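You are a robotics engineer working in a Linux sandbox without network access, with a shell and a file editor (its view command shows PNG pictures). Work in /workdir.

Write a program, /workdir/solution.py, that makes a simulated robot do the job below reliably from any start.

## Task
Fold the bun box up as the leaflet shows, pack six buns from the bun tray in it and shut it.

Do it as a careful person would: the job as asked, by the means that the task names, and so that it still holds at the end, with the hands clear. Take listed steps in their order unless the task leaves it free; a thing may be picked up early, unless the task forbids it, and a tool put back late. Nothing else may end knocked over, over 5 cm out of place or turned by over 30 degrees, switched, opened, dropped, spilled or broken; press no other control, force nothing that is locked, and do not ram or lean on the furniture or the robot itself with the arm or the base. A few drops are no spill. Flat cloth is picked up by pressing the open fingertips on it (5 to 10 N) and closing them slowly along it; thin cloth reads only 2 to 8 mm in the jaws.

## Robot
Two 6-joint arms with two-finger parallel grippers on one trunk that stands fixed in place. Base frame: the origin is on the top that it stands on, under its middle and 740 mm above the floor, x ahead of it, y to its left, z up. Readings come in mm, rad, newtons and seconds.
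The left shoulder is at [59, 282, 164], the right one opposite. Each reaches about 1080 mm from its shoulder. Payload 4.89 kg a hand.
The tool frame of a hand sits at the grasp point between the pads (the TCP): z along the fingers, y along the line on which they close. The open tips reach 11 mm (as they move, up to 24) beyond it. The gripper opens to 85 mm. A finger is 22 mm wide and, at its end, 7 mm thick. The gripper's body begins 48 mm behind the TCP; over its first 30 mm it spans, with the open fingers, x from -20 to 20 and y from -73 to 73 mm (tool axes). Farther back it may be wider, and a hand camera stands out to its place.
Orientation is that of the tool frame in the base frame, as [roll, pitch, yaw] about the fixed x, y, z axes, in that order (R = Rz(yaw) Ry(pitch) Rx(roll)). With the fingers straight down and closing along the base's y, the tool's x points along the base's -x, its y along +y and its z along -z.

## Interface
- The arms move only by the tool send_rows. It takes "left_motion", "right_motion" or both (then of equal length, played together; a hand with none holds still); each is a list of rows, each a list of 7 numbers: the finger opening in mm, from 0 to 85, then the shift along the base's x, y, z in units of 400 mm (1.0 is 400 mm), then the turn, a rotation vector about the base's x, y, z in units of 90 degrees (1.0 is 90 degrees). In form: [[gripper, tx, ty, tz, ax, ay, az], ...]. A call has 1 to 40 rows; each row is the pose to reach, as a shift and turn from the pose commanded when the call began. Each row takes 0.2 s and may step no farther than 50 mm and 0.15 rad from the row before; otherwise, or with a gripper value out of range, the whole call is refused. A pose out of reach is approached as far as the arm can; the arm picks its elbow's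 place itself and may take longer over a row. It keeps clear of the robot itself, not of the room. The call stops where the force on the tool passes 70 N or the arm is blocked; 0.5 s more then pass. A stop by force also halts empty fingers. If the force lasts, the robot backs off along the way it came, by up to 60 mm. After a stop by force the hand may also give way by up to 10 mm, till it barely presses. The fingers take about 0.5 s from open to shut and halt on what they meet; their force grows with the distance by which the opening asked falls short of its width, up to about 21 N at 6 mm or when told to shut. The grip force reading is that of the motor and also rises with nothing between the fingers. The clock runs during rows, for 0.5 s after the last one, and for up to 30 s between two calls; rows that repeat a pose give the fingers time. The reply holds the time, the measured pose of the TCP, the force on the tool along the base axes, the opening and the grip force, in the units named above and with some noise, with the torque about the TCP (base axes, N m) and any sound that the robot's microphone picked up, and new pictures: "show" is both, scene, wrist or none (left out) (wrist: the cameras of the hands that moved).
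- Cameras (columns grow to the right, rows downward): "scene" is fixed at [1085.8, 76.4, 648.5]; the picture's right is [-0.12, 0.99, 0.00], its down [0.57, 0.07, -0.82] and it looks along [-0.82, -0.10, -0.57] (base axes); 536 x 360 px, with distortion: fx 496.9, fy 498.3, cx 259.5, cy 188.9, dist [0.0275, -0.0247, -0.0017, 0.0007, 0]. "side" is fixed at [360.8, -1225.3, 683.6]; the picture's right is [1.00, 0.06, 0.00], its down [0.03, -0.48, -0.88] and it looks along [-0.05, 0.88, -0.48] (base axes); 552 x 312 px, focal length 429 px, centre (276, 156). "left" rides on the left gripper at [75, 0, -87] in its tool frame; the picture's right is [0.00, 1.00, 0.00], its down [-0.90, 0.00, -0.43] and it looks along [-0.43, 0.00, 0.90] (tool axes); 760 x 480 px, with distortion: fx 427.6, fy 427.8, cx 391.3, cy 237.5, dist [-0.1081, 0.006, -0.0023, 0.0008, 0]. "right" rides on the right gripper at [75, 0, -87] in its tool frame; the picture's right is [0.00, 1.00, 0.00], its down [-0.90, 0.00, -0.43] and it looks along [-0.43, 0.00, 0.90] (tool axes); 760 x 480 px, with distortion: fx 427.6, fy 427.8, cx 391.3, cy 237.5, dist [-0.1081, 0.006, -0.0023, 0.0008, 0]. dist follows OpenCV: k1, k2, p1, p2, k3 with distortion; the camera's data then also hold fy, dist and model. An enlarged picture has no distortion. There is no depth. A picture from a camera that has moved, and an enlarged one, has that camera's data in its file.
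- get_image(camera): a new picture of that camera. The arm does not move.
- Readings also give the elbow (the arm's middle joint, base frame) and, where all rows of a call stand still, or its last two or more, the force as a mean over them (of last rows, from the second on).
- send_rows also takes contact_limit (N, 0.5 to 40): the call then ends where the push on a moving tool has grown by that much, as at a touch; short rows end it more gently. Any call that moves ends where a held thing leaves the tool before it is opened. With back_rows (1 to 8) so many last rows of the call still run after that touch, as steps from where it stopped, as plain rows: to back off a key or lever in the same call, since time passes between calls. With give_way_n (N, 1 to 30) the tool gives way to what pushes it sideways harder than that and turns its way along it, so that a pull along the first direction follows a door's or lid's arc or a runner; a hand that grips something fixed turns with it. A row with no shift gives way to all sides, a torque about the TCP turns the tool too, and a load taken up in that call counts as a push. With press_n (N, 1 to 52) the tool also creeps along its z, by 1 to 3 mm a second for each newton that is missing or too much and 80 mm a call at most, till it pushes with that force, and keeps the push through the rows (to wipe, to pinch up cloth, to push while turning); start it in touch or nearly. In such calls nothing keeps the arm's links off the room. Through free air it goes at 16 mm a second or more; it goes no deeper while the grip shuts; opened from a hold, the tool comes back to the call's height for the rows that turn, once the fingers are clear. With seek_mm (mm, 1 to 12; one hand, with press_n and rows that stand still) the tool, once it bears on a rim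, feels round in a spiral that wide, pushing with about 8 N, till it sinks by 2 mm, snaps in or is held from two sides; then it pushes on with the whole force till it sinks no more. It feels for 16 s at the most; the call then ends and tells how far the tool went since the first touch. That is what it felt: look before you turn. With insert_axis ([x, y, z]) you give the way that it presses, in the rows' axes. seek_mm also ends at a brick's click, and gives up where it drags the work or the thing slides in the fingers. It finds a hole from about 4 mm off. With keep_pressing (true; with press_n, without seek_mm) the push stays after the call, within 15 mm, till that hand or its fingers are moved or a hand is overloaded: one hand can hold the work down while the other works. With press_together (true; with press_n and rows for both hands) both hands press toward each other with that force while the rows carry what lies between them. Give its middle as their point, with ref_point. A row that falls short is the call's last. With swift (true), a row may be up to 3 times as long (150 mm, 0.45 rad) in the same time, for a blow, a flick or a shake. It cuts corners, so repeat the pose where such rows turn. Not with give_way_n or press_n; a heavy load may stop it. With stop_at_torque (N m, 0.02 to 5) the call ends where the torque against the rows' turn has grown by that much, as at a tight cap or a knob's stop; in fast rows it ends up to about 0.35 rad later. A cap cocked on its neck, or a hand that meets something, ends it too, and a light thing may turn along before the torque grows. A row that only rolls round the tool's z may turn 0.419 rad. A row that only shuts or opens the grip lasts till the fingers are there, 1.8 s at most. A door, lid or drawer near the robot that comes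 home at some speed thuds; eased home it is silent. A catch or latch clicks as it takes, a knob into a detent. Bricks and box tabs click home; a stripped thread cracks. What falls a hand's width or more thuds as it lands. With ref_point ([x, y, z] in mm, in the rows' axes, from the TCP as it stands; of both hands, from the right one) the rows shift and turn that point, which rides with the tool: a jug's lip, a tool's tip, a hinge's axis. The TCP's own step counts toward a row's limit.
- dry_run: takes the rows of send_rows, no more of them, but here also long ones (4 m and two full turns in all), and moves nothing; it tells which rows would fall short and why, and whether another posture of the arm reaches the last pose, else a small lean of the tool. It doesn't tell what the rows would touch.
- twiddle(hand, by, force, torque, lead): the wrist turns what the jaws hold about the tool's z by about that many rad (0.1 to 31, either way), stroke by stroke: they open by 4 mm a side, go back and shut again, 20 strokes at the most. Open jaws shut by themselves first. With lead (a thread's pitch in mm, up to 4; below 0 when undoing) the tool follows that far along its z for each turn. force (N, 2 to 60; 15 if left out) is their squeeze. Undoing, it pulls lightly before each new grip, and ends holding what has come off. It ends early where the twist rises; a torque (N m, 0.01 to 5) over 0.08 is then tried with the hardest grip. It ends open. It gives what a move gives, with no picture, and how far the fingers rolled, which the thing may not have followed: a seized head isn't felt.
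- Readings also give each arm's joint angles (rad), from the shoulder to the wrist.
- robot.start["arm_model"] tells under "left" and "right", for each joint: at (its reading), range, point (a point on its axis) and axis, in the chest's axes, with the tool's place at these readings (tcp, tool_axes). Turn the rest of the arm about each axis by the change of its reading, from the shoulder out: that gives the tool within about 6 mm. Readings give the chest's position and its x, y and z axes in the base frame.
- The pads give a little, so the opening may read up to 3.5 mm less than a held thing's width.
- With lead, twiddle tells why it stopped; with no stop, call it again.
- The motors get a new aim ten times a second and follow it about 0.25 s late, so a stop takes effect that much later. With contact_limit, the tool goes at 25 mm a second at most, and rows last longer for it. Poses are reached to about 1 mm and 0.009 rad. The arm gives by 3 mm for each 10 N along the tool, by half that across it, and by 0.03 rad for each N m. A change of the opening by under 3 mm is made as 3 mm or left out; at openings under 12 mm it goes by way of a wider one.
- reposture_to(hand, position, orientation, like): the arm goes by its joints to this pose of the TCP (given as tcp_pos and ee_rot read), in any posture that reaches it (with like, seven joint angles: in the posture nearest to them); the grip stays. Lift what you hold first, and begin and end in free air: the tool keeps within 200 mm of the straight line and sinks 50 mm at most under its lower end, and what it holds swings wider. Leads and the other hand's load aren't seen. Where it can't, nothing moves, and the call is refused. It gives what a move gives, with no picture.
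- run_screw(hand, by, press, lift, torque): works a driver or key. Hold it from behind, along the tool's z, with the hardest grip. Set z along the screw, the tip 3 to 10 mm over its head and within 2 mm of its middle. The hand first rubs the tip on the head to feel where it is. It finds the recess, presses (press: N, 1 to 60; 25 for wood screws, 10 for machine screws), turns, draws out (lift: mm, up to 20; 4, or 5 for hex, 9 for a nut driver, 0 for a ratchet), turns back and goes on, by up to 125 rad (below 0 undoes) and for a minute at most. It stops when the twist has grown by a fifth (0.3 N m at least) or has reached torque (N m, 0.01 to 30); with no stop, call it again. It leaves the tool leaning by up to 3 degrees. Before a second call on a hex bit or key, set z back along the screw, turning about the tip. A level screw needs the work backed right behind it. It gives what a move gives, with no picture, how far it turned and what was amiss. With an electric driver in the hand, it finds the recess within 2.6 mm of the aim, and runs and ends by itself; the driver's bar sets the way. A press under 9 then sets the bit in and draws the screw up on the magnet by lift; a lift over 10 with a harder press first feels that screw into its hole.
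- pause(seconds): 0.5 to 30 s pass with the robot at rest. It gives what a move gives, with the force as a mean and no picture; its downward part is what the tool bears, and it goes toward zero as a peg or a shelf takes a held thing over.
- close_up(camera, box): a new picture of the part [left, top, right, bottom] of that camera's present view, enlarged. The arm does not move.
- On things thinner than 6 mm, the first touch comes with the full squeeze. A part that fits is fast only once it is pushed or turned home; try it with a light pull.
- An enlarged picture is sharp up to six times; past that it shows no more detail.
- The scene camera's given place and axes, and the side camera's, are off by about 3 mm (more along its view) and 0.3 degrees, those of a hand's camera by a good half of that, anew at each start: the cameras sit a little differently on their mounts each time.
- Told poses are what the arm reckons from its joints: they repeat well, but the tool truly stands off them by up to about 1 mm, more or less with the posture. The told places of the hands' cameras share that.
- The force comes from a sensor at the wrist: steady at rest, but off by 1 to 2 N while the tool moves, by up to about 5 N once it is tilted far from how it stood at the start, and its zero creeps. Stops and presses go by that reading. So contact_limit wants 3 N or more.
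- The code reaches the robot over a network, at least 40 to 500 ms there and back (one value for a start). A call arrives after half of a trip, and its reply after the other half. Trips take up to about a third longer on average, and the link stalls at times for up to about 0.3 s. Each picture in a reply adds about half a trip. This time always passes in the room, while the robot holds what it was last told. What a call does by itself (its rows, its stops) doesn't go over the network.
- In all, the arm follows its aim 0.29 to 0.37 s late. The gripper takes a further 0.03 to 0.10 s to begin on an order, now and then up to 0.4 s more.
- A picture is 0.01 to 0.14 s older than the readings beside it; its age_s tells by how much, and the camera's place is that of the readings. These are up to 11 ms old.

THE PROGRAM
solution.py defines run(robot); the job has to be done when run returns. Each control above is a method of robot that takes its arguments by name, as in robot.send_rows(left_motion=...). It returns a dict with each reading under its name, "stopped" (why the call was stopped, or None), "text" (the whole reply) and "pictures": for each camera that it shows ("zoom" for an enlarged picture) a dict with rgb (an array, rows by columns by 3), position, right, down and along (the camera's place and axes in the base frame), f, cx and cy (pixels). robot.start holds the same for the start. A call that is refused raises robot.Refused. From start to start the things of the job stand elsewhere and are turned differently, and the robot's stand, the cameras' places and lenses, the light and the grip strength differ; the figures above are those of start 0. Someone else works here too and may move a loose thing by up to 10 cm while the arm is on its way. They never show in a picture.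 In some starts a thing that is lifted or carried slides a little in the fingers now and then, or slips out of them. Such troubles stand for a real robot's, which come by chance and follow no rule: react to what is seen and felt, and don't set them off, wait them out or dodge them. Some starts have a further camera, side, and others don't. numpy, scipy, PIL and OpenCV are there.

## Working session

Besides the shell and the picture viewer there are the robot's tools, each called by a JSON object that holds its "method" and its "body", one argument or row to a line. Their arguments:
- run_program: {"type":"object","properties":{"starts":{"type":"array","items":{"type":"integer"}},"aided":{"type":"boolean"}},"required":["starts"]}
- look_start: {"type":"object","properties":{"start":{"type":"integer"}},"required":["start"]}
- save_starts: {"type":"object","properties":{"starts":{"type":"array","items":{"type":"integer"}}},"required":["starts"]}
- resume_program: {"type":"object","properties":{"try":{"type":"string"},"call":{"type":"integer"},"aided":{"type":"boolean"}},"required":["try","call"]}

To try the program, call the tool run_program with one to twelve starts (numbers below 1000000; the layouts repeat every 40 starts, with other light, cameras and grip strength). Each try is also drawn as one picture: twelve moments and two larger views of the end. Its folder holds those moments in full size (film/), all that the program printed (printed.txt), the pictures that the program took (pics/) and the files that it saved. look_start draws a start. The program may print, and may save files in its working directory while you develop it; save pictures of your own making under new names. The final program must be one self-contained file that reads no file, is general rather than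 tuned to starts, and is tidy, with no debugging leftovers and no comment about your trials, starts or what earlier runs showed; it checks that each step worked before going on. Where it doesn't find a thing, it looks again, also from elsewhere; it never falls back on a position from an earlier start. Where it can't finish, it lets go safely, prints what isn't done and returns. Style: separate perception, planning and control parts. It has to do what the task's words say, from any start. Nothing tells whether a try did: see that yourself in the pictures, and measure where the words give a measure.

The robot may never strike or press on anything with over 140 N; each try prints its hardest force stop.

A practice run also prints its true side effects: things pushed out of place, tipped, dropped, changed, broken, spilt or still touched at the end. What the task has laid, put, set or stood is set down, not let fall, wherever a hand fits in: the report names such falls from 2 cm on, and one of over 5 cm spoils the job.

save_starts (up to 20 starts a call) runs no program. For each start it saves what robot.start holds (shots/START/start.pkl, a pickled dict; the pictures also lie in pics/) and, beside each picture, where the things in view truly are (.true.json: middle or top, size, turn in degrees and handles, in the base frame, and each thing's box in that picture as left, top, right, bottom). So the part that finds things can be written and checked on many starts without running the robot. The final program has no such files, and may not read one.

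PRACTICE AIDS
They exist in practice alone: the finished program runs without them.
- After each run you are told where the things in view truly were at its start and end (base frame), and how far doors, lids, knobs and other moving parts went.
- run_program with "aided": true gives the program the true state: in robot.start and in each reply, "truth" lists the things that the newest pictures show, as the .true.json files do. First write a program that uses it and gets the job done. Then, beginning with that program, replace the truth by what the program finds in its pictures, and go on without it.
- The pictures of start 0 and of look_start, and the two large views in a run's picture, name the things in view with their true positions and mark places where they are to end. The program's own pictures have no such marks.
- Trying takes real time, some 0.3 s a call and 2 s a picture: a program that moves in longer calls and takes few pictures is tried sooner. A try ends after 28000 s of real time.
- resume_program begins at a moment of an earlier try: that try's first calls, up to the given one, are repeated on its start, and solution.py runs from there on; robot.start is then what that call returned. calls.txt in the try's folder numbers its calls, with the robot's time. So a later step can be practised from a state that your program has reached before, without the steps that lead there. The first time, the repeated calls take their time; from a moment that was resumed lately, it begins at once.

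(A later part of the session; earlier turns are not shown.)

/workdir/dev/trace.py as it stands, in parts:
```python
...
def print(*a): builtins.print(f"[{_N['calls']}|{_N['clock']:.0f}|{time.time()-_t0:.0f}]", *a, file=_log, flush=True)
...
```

```bash
cd /workdir && cat src/52_skills.py src/44_plan.py
```

```text
# ---------------------------------------------------------------- control: working the card

BUN_GRIP = 47  # the jaws' opening that holds a bun without denting it
SET_TIME = 10  # seconds for which a crease is held past its place, so that it stays


class Worker:
    """One hand at the box. It takes poses in the box frame, put right by what it has felt."""

    def __init__(self, arms, hand, spot):
        self.arms, self.hand, self.spot, self.offset = arms, hand, spot, np.zeros(3)

    def placed(self, pose):
        return shifted(placed(self.spot, pose), self.offset)

    def move(self, poses, step, **options):
        return self.arms.move(self.hand, [self.placed(pose) for pose in poses], step, **options)

    def lower(self, pose):
        self.arms.lower(self.hand, self.placed(pose))

    def try_out(self, way):
        self.arms.try_out(self.hand, [self.placed(Pose(*pose)) for pose in zip(*way.poses)])

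    def leave(self, way):
        self.arms.lift(self.hand, way.poses.p[0, 2])

    def outward(self, way):
        return yaw_matrix(self.spot[2]) @ way.out

    def feel_table(self, way):
        """Feels for the table beside the card's edge. It is not there where the card overhangs."""
        touch = way.at(0, way.radius)
        self.lower(shifted(way.start, max(way.early(), 0) * way.out))
        on_table = self.move([shifted(touch, 8 * way.out + 2.5 * DOWN)], 1.2, contact_limit=3)
        self.offset[2] = self.arms.aim[self.hand].p[2] - touch.p[2]
        if self.offset[2] > 2.3:
            raise Trouble('the finger came down on the card')
        return on_table

    def bear_on_edge(self, way):
        """Brings the side of the fingertip against the card's edge, reaching a little below it.

        An edge that lies on the table is first eased off it; the crease keeps it there. One that
        overhangs is felt for with the very tip, as the finger is thicker above that.
        """
        on_table, outward = self.feel_table(way), self.outward(way)
        if way.ajar > way.STEEP:
            return
        free, rise = self.arms.force(self.hand), (0 if on_table else 1.8) * UP
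        if not on_table:
            self.move([shifted(way.at(0, way.radius + 9), rise)] * 2, 3)
        for _ in range(4):
            self.move([shifted(way.at(0, way.radius - 7), rise)], 1.5, contact_limit=4)
            self.offset += ((self.arms.aim[self.hand].p - self.placed(way.at(0, way.radius)).p)
                            @ outward * outward)
            if on_table:
                eased = [way.at(angle, way.radius - 3) for angle in (0, 0, 0, 1, 2, 3, 3.5, 3.5)]
                self.move(eased + [way.at(angle, way.radius + 3) for angle in (3.5, 3.5, 0, 0)], 2)
            else:
                self.move([way.at(0, way.radius + 2)] * 2, 2)
            self.move([way.at(0, way.radius - 3)] * 3, 2)
            if (self.arms.force(self.hand) - free) @ outward > 5:
                return
            if self.offset @ outward < -12:
                break
        raise Trouble("the finger does not find the card's edge")

    def hold(self, way, force):
        if isinstance(way, Pinch):
            self.pinch(way)
        else:
            self.lower(way.above)
            self.arms.press(self.hand, force, keep_pressing=True)

    def pinch(self, way):
        self.lower(way.down)
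        if not 0.5 < self.arms.grip(self.hand, 0) < 14:
            raise Trouble('the jaws did not get the wall')

    def let_go(self, way):
        if isinstance(way, Pinch):
            self.arms.grip(self.hand, way.down.gap)
        self.leave(way)

    def slide_edge(self, way, goal):
        """Goes down until the jaws are round the leaflet's edge, takes it to a spot and lets it go."""
        try:
            if self.move([way.down], 5, contact_limit=4):
                raise Trouble('a finger met the leaflet')
            if not 0.3 < self.arms.grip(self.hand, 0) < 36:
                raise Trouble('the jaws did not get the leaflet')
            self.spot = goal
            self.move([way.down._replace(gap=0)] * 2, 8)
        finally:
            self.arms.grip(self.hand, way.down.gap)
            self.arms.fly(self.hand, [hover(self.arms.aim[self.hand], way.poses.p[0, 2])], 20)

    def swing(self, way):
        """Folds a flat panel up and past its place, from where it springs back."""
        self.bear_on_edge(way)
        angles = np.r_[0, 2, 5, 9, 14:way.peak:23j, way.peak]
        self.move([way.at(angle, way.radius - 3 - min(angle, 30) / 30) for angle in angles], 6)
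        if way.peak > 120:
            self.arms.wait(SET_TIME)
        back = [way.at(angle, way.radius - 3) for angle in np.linspace(way.peak, 100, 6)]
        self.move(back + [way.at(100, way.radius + 10)], 12)

    def turn_ear(self, way):
        self.lower(way.at(way.BEHIND))
        self.move([way.at(angle) for angle in np.r_[way.BEHIND:way.PEAK:29j, way.PEAK]], 9)
        self.arms.wait(SET_TIME)
        self.move([way.at(angle) for angle in np.r_[way.PEAK:way.CLEAR:7j, way.CLEAR]], 15)

    def lock_front(self, way):
        """Raises the front wall, rolls its top over the ears and pushes the tabs into their slots."""
        self.bear_on_edge(way)
        self.move([way.raised(angle) for angle in np.r_[0, 1.5, 3, 5, 7:45:10j]], 9)
        self.offset[2] = 0
        self.move([way.raised(angle) for angle in np.r_[50:90:9j, 90]]
                  + [way.rolled_over(angle) for angle in np.r_[8:80:11j, 80]], 12)
        self.move([way.rolled_over(80, gap) for gap in (12, 22, 32, 42, 46, 46)], 45)
        self.move([way.tucked(*place) for place in way.TUCK], 4)
        self.arms.heard = ''
        self.snap_in(way)
        self.arms.grip(self.hand, 25)
        self.arms.lift(self.hand, 95)
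        self.lower(way.jaws(-70.5, -70.5, 59))
        self.arms.press(self.hand, 20)
        if 'click' not in self.arms.heard:
            raise Trouble('the front wall did not lock')

    def snap_in(self, way):
        """The tabs scrape over the floor: the arm helps the jaws until the two walls lie together."""
        self.move([way.jaws(-76.5, -52, 5)] * 2 + [way.jaws(-76, -58, 5, 0)] * 4, 4)
        for push in (18, 26, 34):
            if self.arms.measured(self.hand).gap < 11.5:
                break
            rows = [shifted(self.arms.aim[self.hand], rise * UP) for rise in np.linspace(0, 2.5, 10)]
            self.arms.move(self.hand, rows, press_n=push, insert_axis=list(self.outward(way)))
        self.move([way.jaws(-78.5, -62.5, 6, 0)] * 3, 4)

    def raise_back(self, way):
        """Takes the lid and the back wall up by the flap, and lets them spring back."""
        self.lower(way.start)
        self.move([way.at(3, way.radius)], 6)
        angles = np.r_[3, 4, 6:way.peak:27j, way.peak]
        self.move([way.at(angle, way.radius - angle / 25) for angle in angles], 15)
        self.arms.wait(SET_TIME)
        self.move([way.at(angle, way.radius - 4) for angle in np.r_[105:52:14j]]
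                  + [way.at(52, way.radius + 25)], 20)

    def lay_lid(self, way):
        """Lays the lid over until its flap hangs just before the front wall."""
        self.lower(way.start)
        self.move([way.laying(angle) for angle in np.r_[way.lid:160:37j, 160]], 10)

    def back_up(self, stop, worker, way):
        """Pushes the box a little ahead, so that the other hand knows just where it is."""
        self.lower(stop.at(45))
        self.move([stop.at(5)], 12)
        for ahead in (stop.AHEAD / 2, stop.AHEAD):
            self.move([stop.at(-ahead)] * 2, 3)
            pushed = self.arms.measured(self.hand).p - self.placed(stop.at(0)).p
            forward = yaw_matrix(self.spot[2]) @ Y
            worker.offset = pushed @ forward * forward
            worker.move([way.laying(160)], 3)

    def straddle(self, way, places, farther=0):
        self.move([way.straddling(y + farther, *rest) for y, *rest in places], 2)

    def tuck_flap(self, way):
        """Draws the flap in and dips it behind the front wall; farther in, if it meets the wall's top."""
        free = self.arms.force(self.hand)[2]
        self.straddle(way, way.DRAW_IN)
        for farther in (0, 3, 6):
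            self.straddle(way, way.DIP, farther)
            if self.arms.force(self.hand)[2] - free < 15:
                return self.straddle(way, way.RELEASE)
            self.straddle(way, way.DIP[:1], farther)
        raise Trouble('the flap does not go in')

    def press_lid(self, way):
        """Presses the lid down until its creases have set."""
        free = self.arms.force(self.hand)[2]
        for place in way.PRESS:
            self.straddle(way, [place])
            if self.arms.force(self.hand)[2] - free > 10:
                raise Trouble('the lid does not go down')
        self.arms.wait(SET_TIME)
        self.move([shifted(way.straddling(*way.PRESS[-1]), 14 * UP)], 3)
# ---------------------------------------------------------------- planning: where the box goes

Task = namedtuple('Task', 'name hands')
State = namedtuple('State', 'spot folds stages')  # within a stage, the tasks may come in any order
Choice = namedtuple('Choice', 'cost step spot hand work hold')
Carry = namedtuple('Carry', 'hand grip path')
Turn = namedtuple('Turn', 'carries choice then')

STEADY = [(0, -10, 0), (0, 50, 0)]  # the box's weight bears between these points


def tight(margin):
    """The cost of a narrow margin."""
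    return 4 * np.maximum(20 - margin, 0)


def rows_of(pose, index):
    return Pose(*(field[index] for field in pose))


def arm_rows(arm, index):
    return Capsules(arm.body.a[index], arm.body.b[index], arm.body.r)


def each_placed(spots, pose):
    """Like placed, but with poses of their own for each spot."""
    M = yaw_matrix(spots[:, 2])[:, None]
    return Pose(dot(M, pose.p[..., None, :]) + (spots * (1, 1, 0))[:, None], M @ pose.R, pose.gap)


def work_margin(room, spots, hand, work):
    """The margin of one arm that goes one way, with the box at each of the spots."""
    margin = room.support(spots, work.bears) - 12
    if work.touch:
        finger, edge = (room.support(spots, [point]) for point in work.touch)
        margin = np.minimum(margin, 4 * np.maximum(finger - 4, -8 - np.maximum(finger, edge)))
    for part in (slice(2), slice(2, None)):
        open_ = np.flatnonzero(margin > 0)
        if len(open_):
            arm = Arm(hand, placed(spots[open_], rows_of(work.poses, part)))
            margin[open_] = np.minimum(margin[open_], room.arm_margin(arm).min(1))
    return margin


def with_holds(room, step, hand, spots, options, spare, random, tries=2500):
    """Pairs options (spot, work, margin) with ways for the other hand to hold the box."""
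    s, w, margin = options
    each = max(1, tries // len(s))
    o, h = np.array([(i, k) for i in range(len(s))
                     for k in random.permutation(step.pairs[w[i]])[:each]], int).reshape(-1, 2).T
    holder = Arm(other(hand), each_placed(spots[s[o]], rows_of(step.holding, h)))
    bears = np.array([hold.bears[0] for hold in step.holds])[h, None]
    margin = np.minimum.reduce([margin[o], room.arm_margin(holder).min(1),
                                room.support(spots[s[o]], bears) - 25])
    worker = Arm(hand, each_placed(spots[s], stack([step.works[k].poses for k in w])))
    first = step.works[0].alone
    for i, j in [(first, 0)] + [(i, -1) for i in range(first, worker.roll.shape[1])]:
        left = np.flatnonzero(margin > spare)
        apart = room.caution.between(arm_rows(worker, (o[left], i)), arm_rows(holder, (left, j)))
        margin[left] = np.minimum(margin[left], apart)
    return [(s[o[k]], w[o[k]], margin[k], step.holds[h[k]]) for k in np.flatnonzero(margin > spare)]


def choose(room, step, hand, spots, costs, spare, random):
    """The cheapest way for a hand to do a step with the box at one of the spots, or None."""
    place = room.box_margin(spots, step.points)
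    usable = np.flatnonzero(place > spare - 5)
    options = [(s, w, margin, None) for w, work in enumerate(step.works) if len(usable)
               for s, margin in zip(usable, work_margin(room, spots[usable], hand, work))
               if margin > spare]
    if options and step.holds:
        columns = [np.array(column) for column in list(zip(*options))[:3]]
        options = with_holds(room, step, hand, spots, columns, spare, random)
    choices = []
    for s, w, margin, hold in options:
        cost = costs[s] + step.works[w].cost + tight(min(margin, place[s] + 10))
        if hold:
            cost += hold.cost + step.works[w].beside(hold) / 2
        choices.append(Choice(cost, step, spots[s], hand, step.works[w], hold))
    return cheapest(choices)


def cheapest(choices):
    return min(filter(None, choices), key=lambda choice: choice.cost, default=None)


class Moves:
    """The spots that the box can be slid to from where it lies, and the way to each."""

    CELL = vec(25, 25, 5)

    def __init__(self, room, spot, folds):
        self.room, self.grips = room, grips_of(folds)
        turns = np.arange(-36, 36) if folds else [0]
        cells = np.stack(np.meshgrid(np.arange(-20, 21), np.arange(-20, 21), turns), -1).reshape(-1, 3)
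        spots, home = spot + cells * self.CELL, ~cells.any(1)
        margin = np.minimum(room.support(spots, STEADY) - 40, 700 - norm(spots[:, :2]))
        points, on_table = box_points(folds), margin > -20
        margin[on_table] = np.minimum(margin[on_table],
                                      in_parts(lambda part: room.box_margin(part, points), spots[on_table]))
        keep = (margin > min(0, margin[home][0] - 1)) | home
        self.spots, self.margin = spots[keep], np.maximum(margin[keep], 1)
        self.links = self.link(cells[keep])
        self.costs = np.where(home[keep], 0, np.inf)
        self.near = np.isfinite(self.spread(self.costs, self.margin)[0])
        self.legs = {}

    def link(self, cells):
        """The pairs of neighbouring cells, and how far they lie apart."""
        cells = cells - cells.min(0) + 1
        number = np.full(cells.max(0) + 2, -1)
        number[tuple(cells.T)] = np.arange(len(cells))
        if number.shape[2] > 3:
            number[..., 0], number[..., -1] = number[..., -2], number[..., 1]
        links = []
        for way in itertools.product((-1, 0, 1), repeat=3):
            ahead = number[tuple((cells + way).T)]
            there = np.flatnonzero(ahead >= 0)
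            links.append((there, ahead[there], 0 * there + norm(self.CELL * way * (1, 1, 3)) / 4))
        return [np.concatenate(column) for column in zip(*links)]

    def spread(self, costs, margin):
        """The least cost of each spot from starts with these costs, and the spot before it."""
        one, two, length = self.links
        free, starts, count = margin[two] > 0, np.flatnonzero(np.isfinite(costs)), len(costs)
        weights = np.r_[length[free] * (1 + tight(margin[two[free]]) / 40), costs[starts] + 100]
        graph = csr_matrix((weights, (np.r_[one[free], 0 * starts + count], np.r_[two[free], starts])),
                           (count + 1,) * 2)
        return [found[:count] for found in dijkstra(graph, indices=count, return_predecessors=True)]

    def arm_margin(self, hand, poses, which):
        return in_parts(lambda spots: self.room.arm_margin(Arm(hand, placed(spots, poses))),
                        self.spots[which])

    def extend(self, leans):
        """Adds the spots that one more leg reaches, with a grip that leans so. Gives the new ones."""
        before, legs = self.costs.copy(), dict(self.legs)
        taken = np.flatnonzero(np.isfinite(before))
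        for hand, grip in itertools.product(HANDS, self.grips):
            if grip.lean not in leans:
                continue
            starts, margin = before + grip.cost, self.margin * self.near
            starts[taken[self.arm_margin(hand, grip.poses, taken).min(1) < 0]] = np.inf
            if np.isinf(starts).all():
                continue
            margin[self.near] = np.minimum(margin[self.near], self.arm_margin(hand, grip.down, self.near))
            costs, previous = self.spread(starts, margin)
            better = np.flatnonzero(costs < self.costs)
            self.costs[better] = costs[better]
            self.legs.update(dict.fromkeys(better, (hand, grip, previous, legs)))
        new = np.flatnonzero(np.isinf(before) & np.isfinite(self.costs))
        return new[np.argsort(self.costs[new])]

    def samples(self, random, best):
        """Batches of ever costlier spots, for as long as they may beat the best choice so far."""
        for leans in ([0], [0, -25, 25], [0, -25, 25]):
            order = self.extend(leans)
            order = order[random.random(len(order)) < 250 / np.arange(1, len(order) + 1) ** 0.8]
            for part in np.array_split(order, 1 + len(order) // 150):
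                if len(part) and not (best() and best().cost < self.costs[part[0]] + 40):
                    yield part
            if best():
                return

    def carries(self, spot):
        found, legs, index = [], self.legs, norm(self.spots - spot).argmin()
        while index in legs:
            hand, grip, previous, legs = legs[index]
            path = [index]
            while previous[path[0]] < len(previous):
                path.insert(0, previous[path[0]])
            found, index = [Carry(hand, grip, self.spots[path])] + found, path[0]
        return found


def without(stages, name, hand):
    """The stages that are left once a hand has done all it can of the tasks of this name."""
    first = tuple(task for task in stages[0] if task.name != name or hand not in task.hands)
    return (first,) * bool(first) + stages[1:]


def cell_of(spot):
    return round(spot[0]), round(spot[1]), round(spot[2]) % 360


class Planner:
    """Finds the order of the tasks, the spot and the hands for each, and the carries between them."""

    def __init__(self, room, tried, random):
        self.room, self.tried, self.random = room, tried, random
        self.dead_ends = set()

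    def options(self, state):
        """Each step that may come next, with a hand to do it."""
        steps = {name: make_step(name, state.folds) for name in dict(state.stages[0])}
        for name, step in steps.items():
            for i, work in enumerate(step.works):
                work.cost += 30 * self.tried[name, i]
        return [(steps[name], hand) for name, hand in
                sorted({(task.name, hand) for task in state.stages[0] for hand in task.hands})]

    def best_at(self, state, options, spots, costs, spare):
        choices = []
        for step, hand in options:
            left = without(state.stages, step.name, hand)
            allowed = [(left, cell_of(spot)) not in self.dead_ends for spot in spots]
            choices.append(choose(self.room, step, hand, spots[allowed], costs[allowed], spare, self.random))
        return cheapest(choices)

    def next_turn(self, state):
        """The cheapest turn from a state. If there is none, notes a dead end."""
        options, carries = self.options(state), []
        best = self.best_at(state, options, state.spot[None], vec(0), 0)
        if not best or best.cost > 120:
            moves = Moves(self.room, state.spot, state.folds)
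            for part in moves.samples(self.random, lambda: best):
                choice = self.best_at(state, options, moves.spots[part], moves.costs[part], 5)
                if choice and (not best or choice.cost < best.cost):
                    best, carries = choice, moves.carries(choice.spot)
            if not best:
                self.dead_ends |= {(state.stages, cell_of(spot))
                                   for spot in moves.spots[np.isfinite(moves.costs)]}
                return None
        return Turn(carries, best, State(best.spot, best.step.after,
                                         without(state.stages, best.step.name, best.hand)))

    def plan(self, start):
        """The turns that do the whole job; where there is no room for that, as many as there is for."""
        turns, longest, setbacks = [], [], 0
        while setbacks < 8:
            state = turns[-1].then if turns else start
            if not state.stages:
                break
            if following := self.next_turn(state):
                turns = turns + [following]
                longest = max(longest, turns, key=len)
            else:
                turns, setbacks = turns[:-1], setbacks + (1 if turns else 4)
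        return longest if setbacks >= 8 else turns


def still_fits(room, spot, choice, random):
    step = choice.step.only(choice.work, choice.hold)
    return bool(choose(room, step, choice.hand, spot[None], [0], -5, random))


def leaflet_aside(room):
    """Where the leaflet leaves the nearer shoulder free to swing, and by how much more it then can."""
    hand = min(HANDS, key=lambda hand: norm(SHOULDER[hand][:2] - room.leaflet[:2]))
    away = -np.sign(to_local(room.leaflet, SHOULDER[hand])[0]) * heading(room.leaflet[2])
    spots = [room.leaflet + shift * away for shift in (60, 85, 110, 135, 160)]
    gains = [np.ptp(room.having(leaflet=spot).swings[hand]) - np.ptp(room.swings[hand]) for spot in spots]
    enough = next(spot for spot, gain in zip(spots, gains) if gain > max(gains) - 3)
    return enough + 20 * away, max(gains)


def plan_leaflet_grips(room, things, goal, tried):
    """Hands and grips with which to slide the leaflet to a goal, the best first."""
    options, rooms = [], (room, room.having(leaflet=goal))
    for hand, slant in itertools.product(HANDS, (-45, -35, -20, 0, 20, 35, 45)):
        grips = [LeafletGrip(slant, *way)
                 for way in itertools.product(range(-195, 196, 15), (0, 10, 17, 24, 31, 38, 45), (1, -1))]
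        poses = stack([grip.poses for grip in grips])
        margins = np.minimum(*(each.arm_margin(Arm(hand, placed(each.leaflet, poses)), things).min(1)
                               for each in rooms))
        costs = np.where(margins > -10, tight(margins + 5) + [grip.cost for grip in grips], np.inf)
        options.append((costs.min() + 20 * tried['leaflet', slant], hand, grips[costs.argmin()]))
    return [option[1:] for option in sorted(options, key=lambda option: option[0]) if option[0] < np.inf]


def plan_bun_grips(room, things, bun, now):
    """For each hand that can take a bun, its best poses over and round it. They lean only if they must."""
    grips, floor = {}, TRAY_FLOOR * room.on_tray(bun)
    for leans in ([0], [-7, 7], [-14, 14]):
        Rs = [tool_axes(leaning(heading(yaw + 90), lean), heading(yaw))
              for lean in leans for yaw in range(0, 360, 15)]
        poses = [around_bun(bun, R, floor)._replace(gap=gap) for R in Rs for gap in (70, 60)]
        both = stack([stack([hover(pose, 125), pose]) for pose in poses])
        for hand in HANDS:
            arm = Arm(hand, both)
            margin = room.arm_margin(arm, things).min(1)
            costs = tight(margin) - 2 * both.gap[:, 1] + abs(arm.roll[:, 1] - Arm(hand, now[hand]).roll) / 10
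            if margin.max() > 0:
                grips[hand] = rows_of(both, np.where(margin > 0, costs, np.inf).argmin())
        if grips:
            break
    return grips


def plan_looks(room, things, now, point):
    """Hands and poses from which a hand's camera looks down on a point, the best first."""
    options = []
    for hand in HANDS:
        Rs = [tool_axes(DOWN, heading(yaw)) for yaw in range(0, 360, 30)]
        aside = [(distance, distance * heading(way)) for distance in (0, 60, 120, 180)
                 for way in range(0, 360, 45 if distance else 360)]
        poses = stack([Pose(vec(*point[:2], 240 + distance / 2) + shift + 45 * R[:, 0], R, 85)
                       for distance, shift in aside for R in Rs])
        arm = Arm(hand, poses)
        costs = (np.repeat([distance for distance, _ in aside], len(Rs)) + norm(poses.p - now[hand].p) / 10
                 + abs(arm.roll - stance_of(hand, now[hand])[5]) / 6)
        costs[room.arm_margin(arm, things) < 15] = np.inf
        options += [(costs[i], hand, rows_of(poses, i)) for i in np.argsort(costs)[:1] if costs[i] < np.inf]
    return [option[1:] for option in sorted(options, key=lambda option: option[0])]
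```

```bash
cd /workdir && python3 - <<'E'
from PIL import Image
import os
d='runs/004_start16/pics/'
fs=sorted(f for f in os.listdir(d) if f.endswith('zoom.png'))
print([(f,Image.open(d+f).size) for f in fs])
W=Image.new('RGB',(5*380,3*300))
for i,f in enumerate(fs[:15]):
    im=Image.open(d+f).convert('RGB'); im.thumbnail((380,300))
    W.paste(im,((i%5)*380,(i//5)*300))
W.save('tmp/leaf.png')
E
```

```text
[('001_zoom.png', (536, 357)), ('002_zoom.png', (536, 357)), ('003_zoom.png', (536, 357)), ('004_zoom.png', (536, 357)), ('005_zoom.png', (536, 357)), ('006_zoom.png', (536, 357)), ('007_zoom.png', (536, 357)), ('008_zoom.png', (536, 357)), ('009_zoom.png', (536, 357)), ('010_zoom.png', (536, 357)), ('011_zoom.png', (536, 357)), ('012_zoom.png', (536, 357)), ('013_zoom.png', (536, 357)), ('014_zoom.png', (536, 357)), ('015_zoom.png', (536, 357))]
```

View /workdir/tmp/leaf.png

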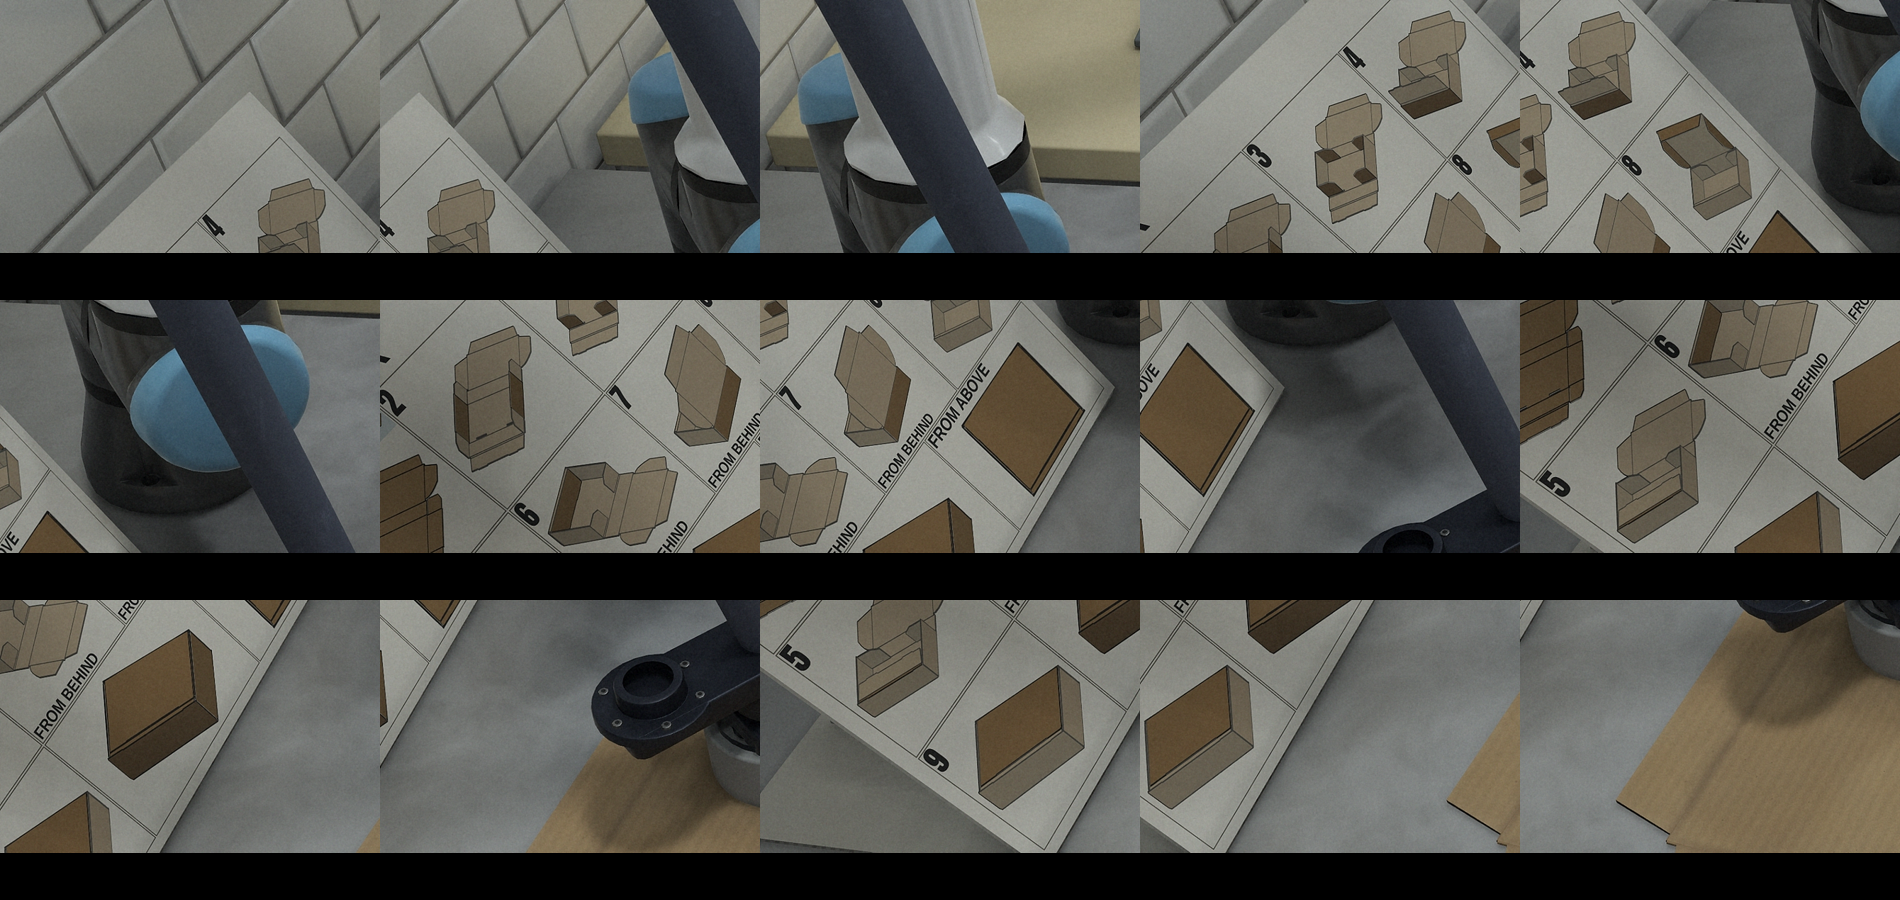

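```bash
cd /workdir && cp solution.py tmp/solution_069.py && cat mk mkd; ls . dev 2>/dev/null | head -60; cat tmp/all.sh; nproc; cat src/50_arms.py; sed -n 1,187p src/40_room.py
```

```text
#!/bin/bash
cd /workdir; cat "$@" > solution.py; python3 -m py_compile solution.py
#!/bin/bash
# dev build; optional: ./mkd TRY CALL  -> resume state from that try's log
cd /workdir; cat src/*.py dev/trace.py > solution.py
if [ -n "$1" ]; then echo "RESUME = $(grep -h "STATE {'call': $2," runs/$1/log.txt | head -1 | sed 's/.*STATE //')" >> solution.py; tail -1 solution.py | cut -c1-150; fi
python3 -m py_compile solution.py
.:
__pycache__
dev
last
lg
mk
mkd
pics
runs
shots
solution.py
src
start0
sum
tmp

dev:
e1.py
e10.py
e11.py
e12.py
e13.py
e14.py
e15.py
e16.py
e17.py
e18.py
e19.py
e2.py
e20.py
e21.py
e22.py
e23.py
e24.py
e25.py
e3.py
e30.py
e31.py
e32.py
e33.py
e34.py
e35.py
e4.py
e40.py
e41.py
e5.py
e6.py
e7.py
e8.py
e9.py
inject.py
kin.py
lib.py
log.py
ops.py
ops2.py
s1.py
s2.py
trace.py
export OMP_NUM_THREADS=1 OPENBLAS_NUM_THREADS=1
cd /workdir; S=$1; shift; A=();B=(); i=0
for n in ${@:-$(seq 0 39)}; do if ((i++%2)); then B+=($n); else A+=($n); fi; done
python3 $S ${A[@]} > tmp/o0.txt 2>&1 & python3 $S ${B[@]} > tmp/o1.txt 2>&1; wait; cat tmp/o0.txt tmp/o1.txt | sort -s -n -k1,1
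2
# ---------------------------------------------------------------- control: the arms

MOST_ROWS, MOST_TURN = 40, 0.14
CAMERAS = (*HANDS, 'scene')


def rotation_between(one, two):
    return Rotation.from_matrix(two.R @ one.R.T).as_rotvec()


def as_rows(start, poses):
    return [[float(number) for number in (pose.gap, *(pose.p - start.p) / 400,
                                          *rotation_between(start, pose) * 2 / np.pi)]
            for pose in poses]


def spaced(start, poses, step):
    """The poses, with more between them where they lie farther apart than a row may go."""
    rows = []
    for pose in poses:
        shift, rotation = pose.p - start.p, rotation_between(start, pose)
        count = max(1, int(np.ceil(max(norm(shift) / step, norm(rotation) / MOST_TURN) - 1e-6)))
        rows += [Pose(start.p + shift * part, Rotation.from_rotvec(rotation * part).as_matrix()
                      @ start.R, pose.gap) for part in np.arange(1, count + 1) / count]
        start = pose
    return rows


class Arms:
    """Moves the hands by poses in the base frame, and reads the robot's senses."""

    def __init__(self, robot):
        self.robot, self.reply, self.heard = robot, robot.start, ''
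        self.aim = {hand: self.measured(hand) for hand in HANDS}
        self.greys = {camera: [] for camera in CAMERAS}

    def measured(self, hand):
        return Pose(vec(*self.reply[f'{hand}_tcp_pos']),
                    Rotation.from_euler('xyz', self.reply[f'{hand}_ee_rot']).as_matrix(),
                    float(np.clip(self.reply[f'{hand}_finger_gap'], 0, 85)))

    def force(self, hand):
        return vec(*self.reply[f'{hand}_force'])

    def holds(self, hand):
        """Whether the open jaws squeeze something. A light grip may read as none for a moment."""
        for _ in range(4):
            if self.reply[f'{hand}_finger_force'] > 0.45:
                return True
            self.wait(0.5)
        return False

    def settle(self, hand):
        """Counts the next move from where the hand is, which makes up for what it is off."""
        self.aim[hand] = self.measured(hand)._replace(gap=self.aim[hand].gap)

    def check_reach(self, hand, rows, text):
        """Raises Blocked if the controller's reply tells of a row that falls short."""
        if short := re.search(r'(?:out of reach|fall short).*?\(row (\d+): ([^;)]*)', text):
            raise Blocked(f'{short[2]} ({hand} hand)', Arm(hand, rows[int(short[1]) - 1]).body,
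                          Arm(other(hand), self.aim[other(hand)]).body)

    def ask(self, hand, rows):
        """Makes sure, without moving, that the controller takes the hand through the rows."""
        reply = self.robot.dry_run(**{f'{hand}_motion': as_rows(self.aim[hand], rows)})
        self.check_reach(hand, rows, reply['text'])

    def try_out(self, hand, poses):
        rows = spaced(self.aim[hand], poses, 20)
        self.ask(hand, [rows[int(i)] for i in np.linspace(0, len(rows) - 1, min(len(rows), MOST_ROWS))])

    def call(self, hand, rows, asking=False, **options):
        """Sends as many of the rows as go in one call. Gives the rest, and why it stopped."""
        aim = self.aim[hand]
        sent = list(itertools.takewhile(lambda row: norm(rotation_between(aim, row)) < 2.6,
                                        rows[:MOST_ROWS]))
        try:
            if asking:
                self.ask(hand, sent)
            self.reply = self.robot.send_rows(**{f'{hand}_motion': as_rows(aim, sent)}, **options)
        except self.robot.Refused as refusal:
            raise Trouble(f'a move was refused: {refusal}') from refusal
        text, stopped = self.reply['text'], self.reply['stopped'] or ''
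        self.heard += ' '.join(re.findall('heard:(.*)', text))
        row = re.search(r'row (\d+)', stopped)
        done = int(row[1]) if row else len(sent)
        self.aim[hand] = rows[done - 1]
        short = any(float(shift) > 2.5 or float(angle) > 0.1
                    for shift, angle in re.findall(r'short by ([\d.]+) mm and ([\d.]+) rad', text))
        if stopped or short or 'press_n' in options:
            self.settle(hand)
        if short:
            self.check_reach(hand, sent, text)
        return rows[done - bool(stopped):], stopped

    def move(self, hand, poses, step=45, holding=False, **options):
        """Moves through the poses. With a contact_limit, tells whether the hand met something."""
        for _ in range(12):
            poses, stopped = self.call(hand, spaced(self.aim[hand], poses, step), **options)
            if 'as much as was asked' in stopped:
                return True
            if stopped and ('left the tool' not in stopped or holding and not self.holds(hand)):
                break
            if not poses:
                return False
        raise Trouble(f'the {hand} hand: {stopped}')

    def fly(self, hand, poses, step=45, holding=False, **options):
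        """A move that ends in free air."""
        self.move(hand, poses, step, holding, **options)
        self.settle(hand)

    def lower(self, hand, pose, holding=False):
        """Goes over a pose, and down to it more slowly."""
        over = pose._replace(p=vec(*pose.p[:2], max(self.aim[hand].p[2], pose.p[2] + 12)))
        near = spaced(over, [shifted(pose, 12 * UP)], 28)
        self.fly(hand, [over, *near, *spaced(near[-1], [pose], 6)], holding=holding)

    def ease_down(self, hand, pose, last):
        """Goes down to a pose, feeling its way over the last stretch. Tells whether it met something."""
        self.lower(hand, shifted(pose, last * UP))
        return self.move(hand, [pose], last / 12, contact_limit=3)

    def lift(self, hand, height, holding=False):
        """Goes straight up, slowly at first."""
        pose = self.aim[hand]
        self.fly(hand, [shifted(pose, 6 * UP), shifted(pose, 16 * UP),
                        hover(shifted(pose, 16 * UP), height)], 35, holding)

    def grip(self, hand, gap):
        """Sets the jaws' opening and gives what they then measure."""
        self.move(hand, [self.aim[hand]._replace(gap=gap)] * 3)
        return self.measured(hand).gap

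    def press(self, hand, force, **options):
        """Presses straight down."""
        before = self.force(hand)[2]
        for _ in range(3):
            self.move(hand, [self.aim[hand]] * 5, press_n=force, insert_axis=[0, 0, -1], **options)
            if self.force(hand)[2] - before > 0.6 * force:
                return
        raise Trouble(f'the {hand} hand finds nothing to press on')

    def wait(self, seconds):
        self.reply = self.robot.pause(seconds=seconds)

    def views(self, cameras=CAMERAS):
        bodies = {hand: Arm(hand, self.measured(hand)).body for hand in HANDS}
        views = []
        for camera in cameras:
            blockers = join(MAST, *PEDESTAL.values(), *(
                some(body, np.r_[:WRIST, HAND + 3:FINGERS + 2]) if hand == camera else body
                for hand, body in bodies.items()))
            picture = self.robot.get_image(camera=camera)['pictures'][camera]
            views.append(View(picture, blockers, 1.5 if camera in HANDS else 4, self.greys[camera]))
            self.greys[camera].append(views[-1].grey)
        return views
# ---------------------------------------------------------------- planning: the room

ARMS_APART = 8
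MAP_STEP = 3
PASSING_OUT, PASSING_HEIGHTS = (280, 310, 340, 420, 520, 620), (150, 210, 280, 350)


def grown(group, by):
    return group._replace(r=group.r + by)


def middle_of(group):
    return Capsules((2 * group.a + group.b) / 3, (group.a + 2 * group.b) / 3, group.r)


def lying(spot, group):
    return Capsules(to_world(spot, group.a), to_world(spot, group.b), group.r)


def rectangle_distance(spot, points, middle, half):
    beyond = abs(to_local(spot, points)[..., :2] - middle) - half
    return norm(np.maximum(beyond, 0)) + np.minimum(beyond.max(-1), 0)


def leaflet_distance(spot, points):
    return rectangle_distance(spot, points, (0, 100), (LEAFLET_HALF_WIDTH, 100))


def box_capsules(folds):
    """The edges and diagonals of the panels that stand off the table, in the box frame."""
    items = [((0, 0, -50), (0, 0, -50), 0)]
    for name, frame in panel_frames(folds).items():
        corners = on_panel(frame, PANELS[name].outline)
        if corners[:, 2].max() > 8 and name != 'rim':
            items += [(corners[i - 1], corners[i], 2) for i in range(len(corners))]
            items += [(corners[i], corners[i + 2], 2) for i in range(2)]
    return capsules(*items)


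def box_points(*shapes):
    """Points along the box's edges in each of these shapes, in the box frame."""
    points = np.vstack([on_panel(frame, np.vstack([along_outline(PANELS[name].outline, 35)[0],
                                                   PANELS[name].outline]))
                        for folds in shapes for name, frame in panel_frames(folds).items()])
    return points[np.unique(np.round(points / (12, 12, 45) + (0, 0, 0.4)), axis=0,
                            return_index=True)[1]]


def bun_capsule(bun):
    return capsules((bun + 10 * UP, bun + 10 * UP, BUN_RADIUS + 3))


class Caution:
    """What is kept free round the robot's body and between the arms; more once that was too little."""

    def __init__(self):
        extra = KEPT_FREE[:, None] + ARMS_APART / 2 + np.zeros(len(KEPT_FREE))
        extra[:HAND + 1, HAND + 1] += 16
        self.usual = np.float32(extra + extra.T)
        self.to_body, self.to_arm = 0, self.usual

    def is_raised(self):
        return self.to_body > 0 or (self.to_arm > self.usual).any()

    def relax(self, kept=0):
        """Keeps only this part of what was learnt."""
        self.to_body, self.to_arm = kept * self.to_body, self.usual + kept * (self.to_arm - self.usual)

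    def learn(self, blocked):
        if 'other arm' not in str(blocked):
            self.to_body += 8
            return
        margins = distances(*blocked.bodies) - self.to_arm
        margins[HAND + 1:, HAND + 1:] = np.inf
        more = np.where(margins < margins.min() + 10, np.maximum(margins, 0) + 14, 0)
        self.to_arm = self.to_arm + np.maximum(more, more.T)

    def between(self, one, two):
        """The margin between two arms; `two` may hold several poses."""
        return (distances(one, two) - np.tile(self.to_arm, len(two.r) // len(ARM_RADII))).min((-1, -2))


class Room:
    """What the arms and the box have to keep clear of. A margin below 0 is too close."""

    def __init__(self, edge, leaflet, tray, buns, caution, home=None):
        """`home` is the leaflet's own place, which is kept free while it stands elsewhere."""
        self.edge, self.leaflet, self.tray, self.buns = edge, leaflet, tray, buns
        self.caution, self.home = caution, leaflet if home is None else home
        across = LEAFLET_HALF_WIDTH - 10
        self.board = lying(leaflet, capsules(*[(*on_leaflet([(-across, v), (across, v)]), 42)
                                               for v in np.linspace(20, LEAFLET_LENGTH - 15, 6)]))
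        self.free = self.free_maps()
        self.swings = dict.fromkeys(HANDS, (-180, 180))
        self.swings = {hand: self.swing_range(hand) for hand in HANDS}

    def having(self, **changes):
        return Room(**{'edge': self.edge, 'leaflet': self.leaflet, 'tray': self.tray,
                       'buns': self.buns, 'caution': self.caution, 'home': self.home, **changes})

    def swing_range(self, hand):
        """How far an arm can swing to each side before the room stops it."""
        for inward in (10, 30, 50):
            stances = np.array([[[(way * bearing - SIDE[hand] * inward, out, height, 0, 0, 0)
                                  for bearing in range(0, 160, 2)]
                                 for out, height in itertools.product(PASSING_OUT, PASSING_HEIGHTS)]
                                for way in (-1, 1)], float)
            arm = Arm(hand, posed(hand, stances, 0))
            passed = arm.swing[np.minimum.accumulate(self.arm_margin(arm), -1) > 0]
            if len(passed):
                break
        return passed.min(initial=0), passed.max(initial=0)

    def keep_within(self, room):
        """Lets the arms swing only as far as they could in another room as well."""
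        self.swings = {hand: np.clip(self.swings[hand], *room.swings[hand]) for hand in HANDS}

    def inside(self, points):
        """How far points lie in from the table's front edge."""
        return to_local(self.edge, points)[..., 1]

    def on_tray(self, bun):
        return rectangle_distance(self.tray, bun, 0, TRAY_HALF) < 0

    def things(self, but=None):
        """The tray, the buns and the leaflet, as what a hand may not touch; but for one of them.

        The fingers that take a bun from the tray stay above its rim.
        """
        things = [bun_capsule(bun) for bun in self.buns if bun is not but]
        if but is None or but is self.board or not self.on_tray(but):
            rim = vec(*(TRAY_HALF - 4), 6) * [(1, 1, 1), (1, -1, 1), (-1, -1, 1), (-1, 1, 1)]
            things.append(lying(self.tray, capsules(*[(rim[i - 1], rim[i], 11) for i in range(4)])))
        return join(*things, *[self.board] * (but is not self.board))

    def leaflet_margin(self, body):
        """How far the shoulder and the upper arm are from the leaflet and the room behind it."""
        up = body.b[..., 1, :] - body.a[..., 1, :]
        points = [body.a[..., 0, :], body.b[..., 0, :], body.a[..., 1, :] + up / 6,
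                  body.a[..., 1, :] + up / 3]
        x, y, z = np.moveaxis(to_local(self.leaflet, points), -1, 0)
        outside = np.stack([z * sin(LEAFLET_LEAN) - y * cos(LEAFLET_LEAN),
                            abs(x) - LEAFLET_HALF_WIDTH,
                            y * sin(LEAFLET_LEAN) + z * cos(LEAFLET_LEAN) - LEAFLET_LENGTH], -1)
        return (norm(np.maximum(outside, 0)) + np.minimum(outside.max(-1), 0)).min(0) - 62

    def arm_margin(self, arm, things=None):
        body = arm.body
        depth = np.maximum(self.inside(body.a), self.inside(body.b)) + body.r
        height = (np.minimum(body.a[..., 2], body.b[..., 2]) - body.r)[..., WRIST:FINGERS]
        fixed = join(grown(MAST, 10), grown(PEDESTAL[other(arm.hand)], 20))
        low, high = self.swings[arm.hand]
        return np.minimum.reduce([
            8 * np.minimum(arm.swing - low, high - arm.swing) + 10,
            arm.own_margin() - 6 - self.caution.to_body / 2,
            clearance(some(body, slice(2, None)), fixed) - self.caution.to_body,
            clearance(middle_of(some(body, [WRIST - 1])), MAST) - 56 - self.caution.to_body,
            TABLE_DEPTH - 15 - depth.max(-1), height.min(-1), self.leaflet_margin(body),
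            clearance(some(body, slice(2, HAND)), self.board),
            clearance(some(body, slice(HAND, None)), things or self.things())])

    def free_maps(self):
        """From above: the margin of card that lies flat, stands as a wall, or stands higher.

        Flat card slides under the robot's feet.
        """
        at = table_grid(0, MAP_STEP)
        flat = np.minimum.reduce([
            rectangle_distance(self.tray, at, 0, TRAY_HALF) - 8, TABLE_DEPTH - 20 - self.inside(at),
            TABLE_HALF_LENGTH - 35 - abs(to_local(self.edge, at)[..., 0]),
            leaflet_distance(self.leaflet, at) - 25, leaflet_distance(self.home, at) - 25])
        base = np.minimum(*(norm(at[..., :2] - shoulder[:2]) for shoulder in SHOULDER.values()))
        mast = [norm(at - x * X) - radius for x, radius in ((30, 45), (0, 60), (-60, 70))]
        wall = np.minimum.reduce([flat, *mast, base - 88])
        return np.stack([flat, wall, np.minimum(wall, base - 215)])

    def box_margin(self, spots, points):
        """The margin of the box's points at each of the spots."""
        at = (points[:, 0] + 1j * points[:, 1]) * np.exp(1j * np.radians(spots[:, 2:]))
        cells = [np.clip(np.int_((part + spots[:, i:i + 1] - TABLE_LOW[i]) / MAP_STEP),
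                         0, self.free.shape[1 + i] - 1) for i, part in enumerate((at.real, at.imag))]
        return self.free[(np.digitize(points[:, 2], (5, 90)), *cells)].min(1) - self.caution.to_body / 2

    def support(self, spots, points):
        """How far the outermost of these points of the box frame lies inside the table's edge."""
        at = dot(yaw_matrix(spots[:, 2])[:, None], np.asarray(points, float)[..., None, :])
        return self.inside(at + (spots * (1, 1, 0))[:, None]).min(-1)
```

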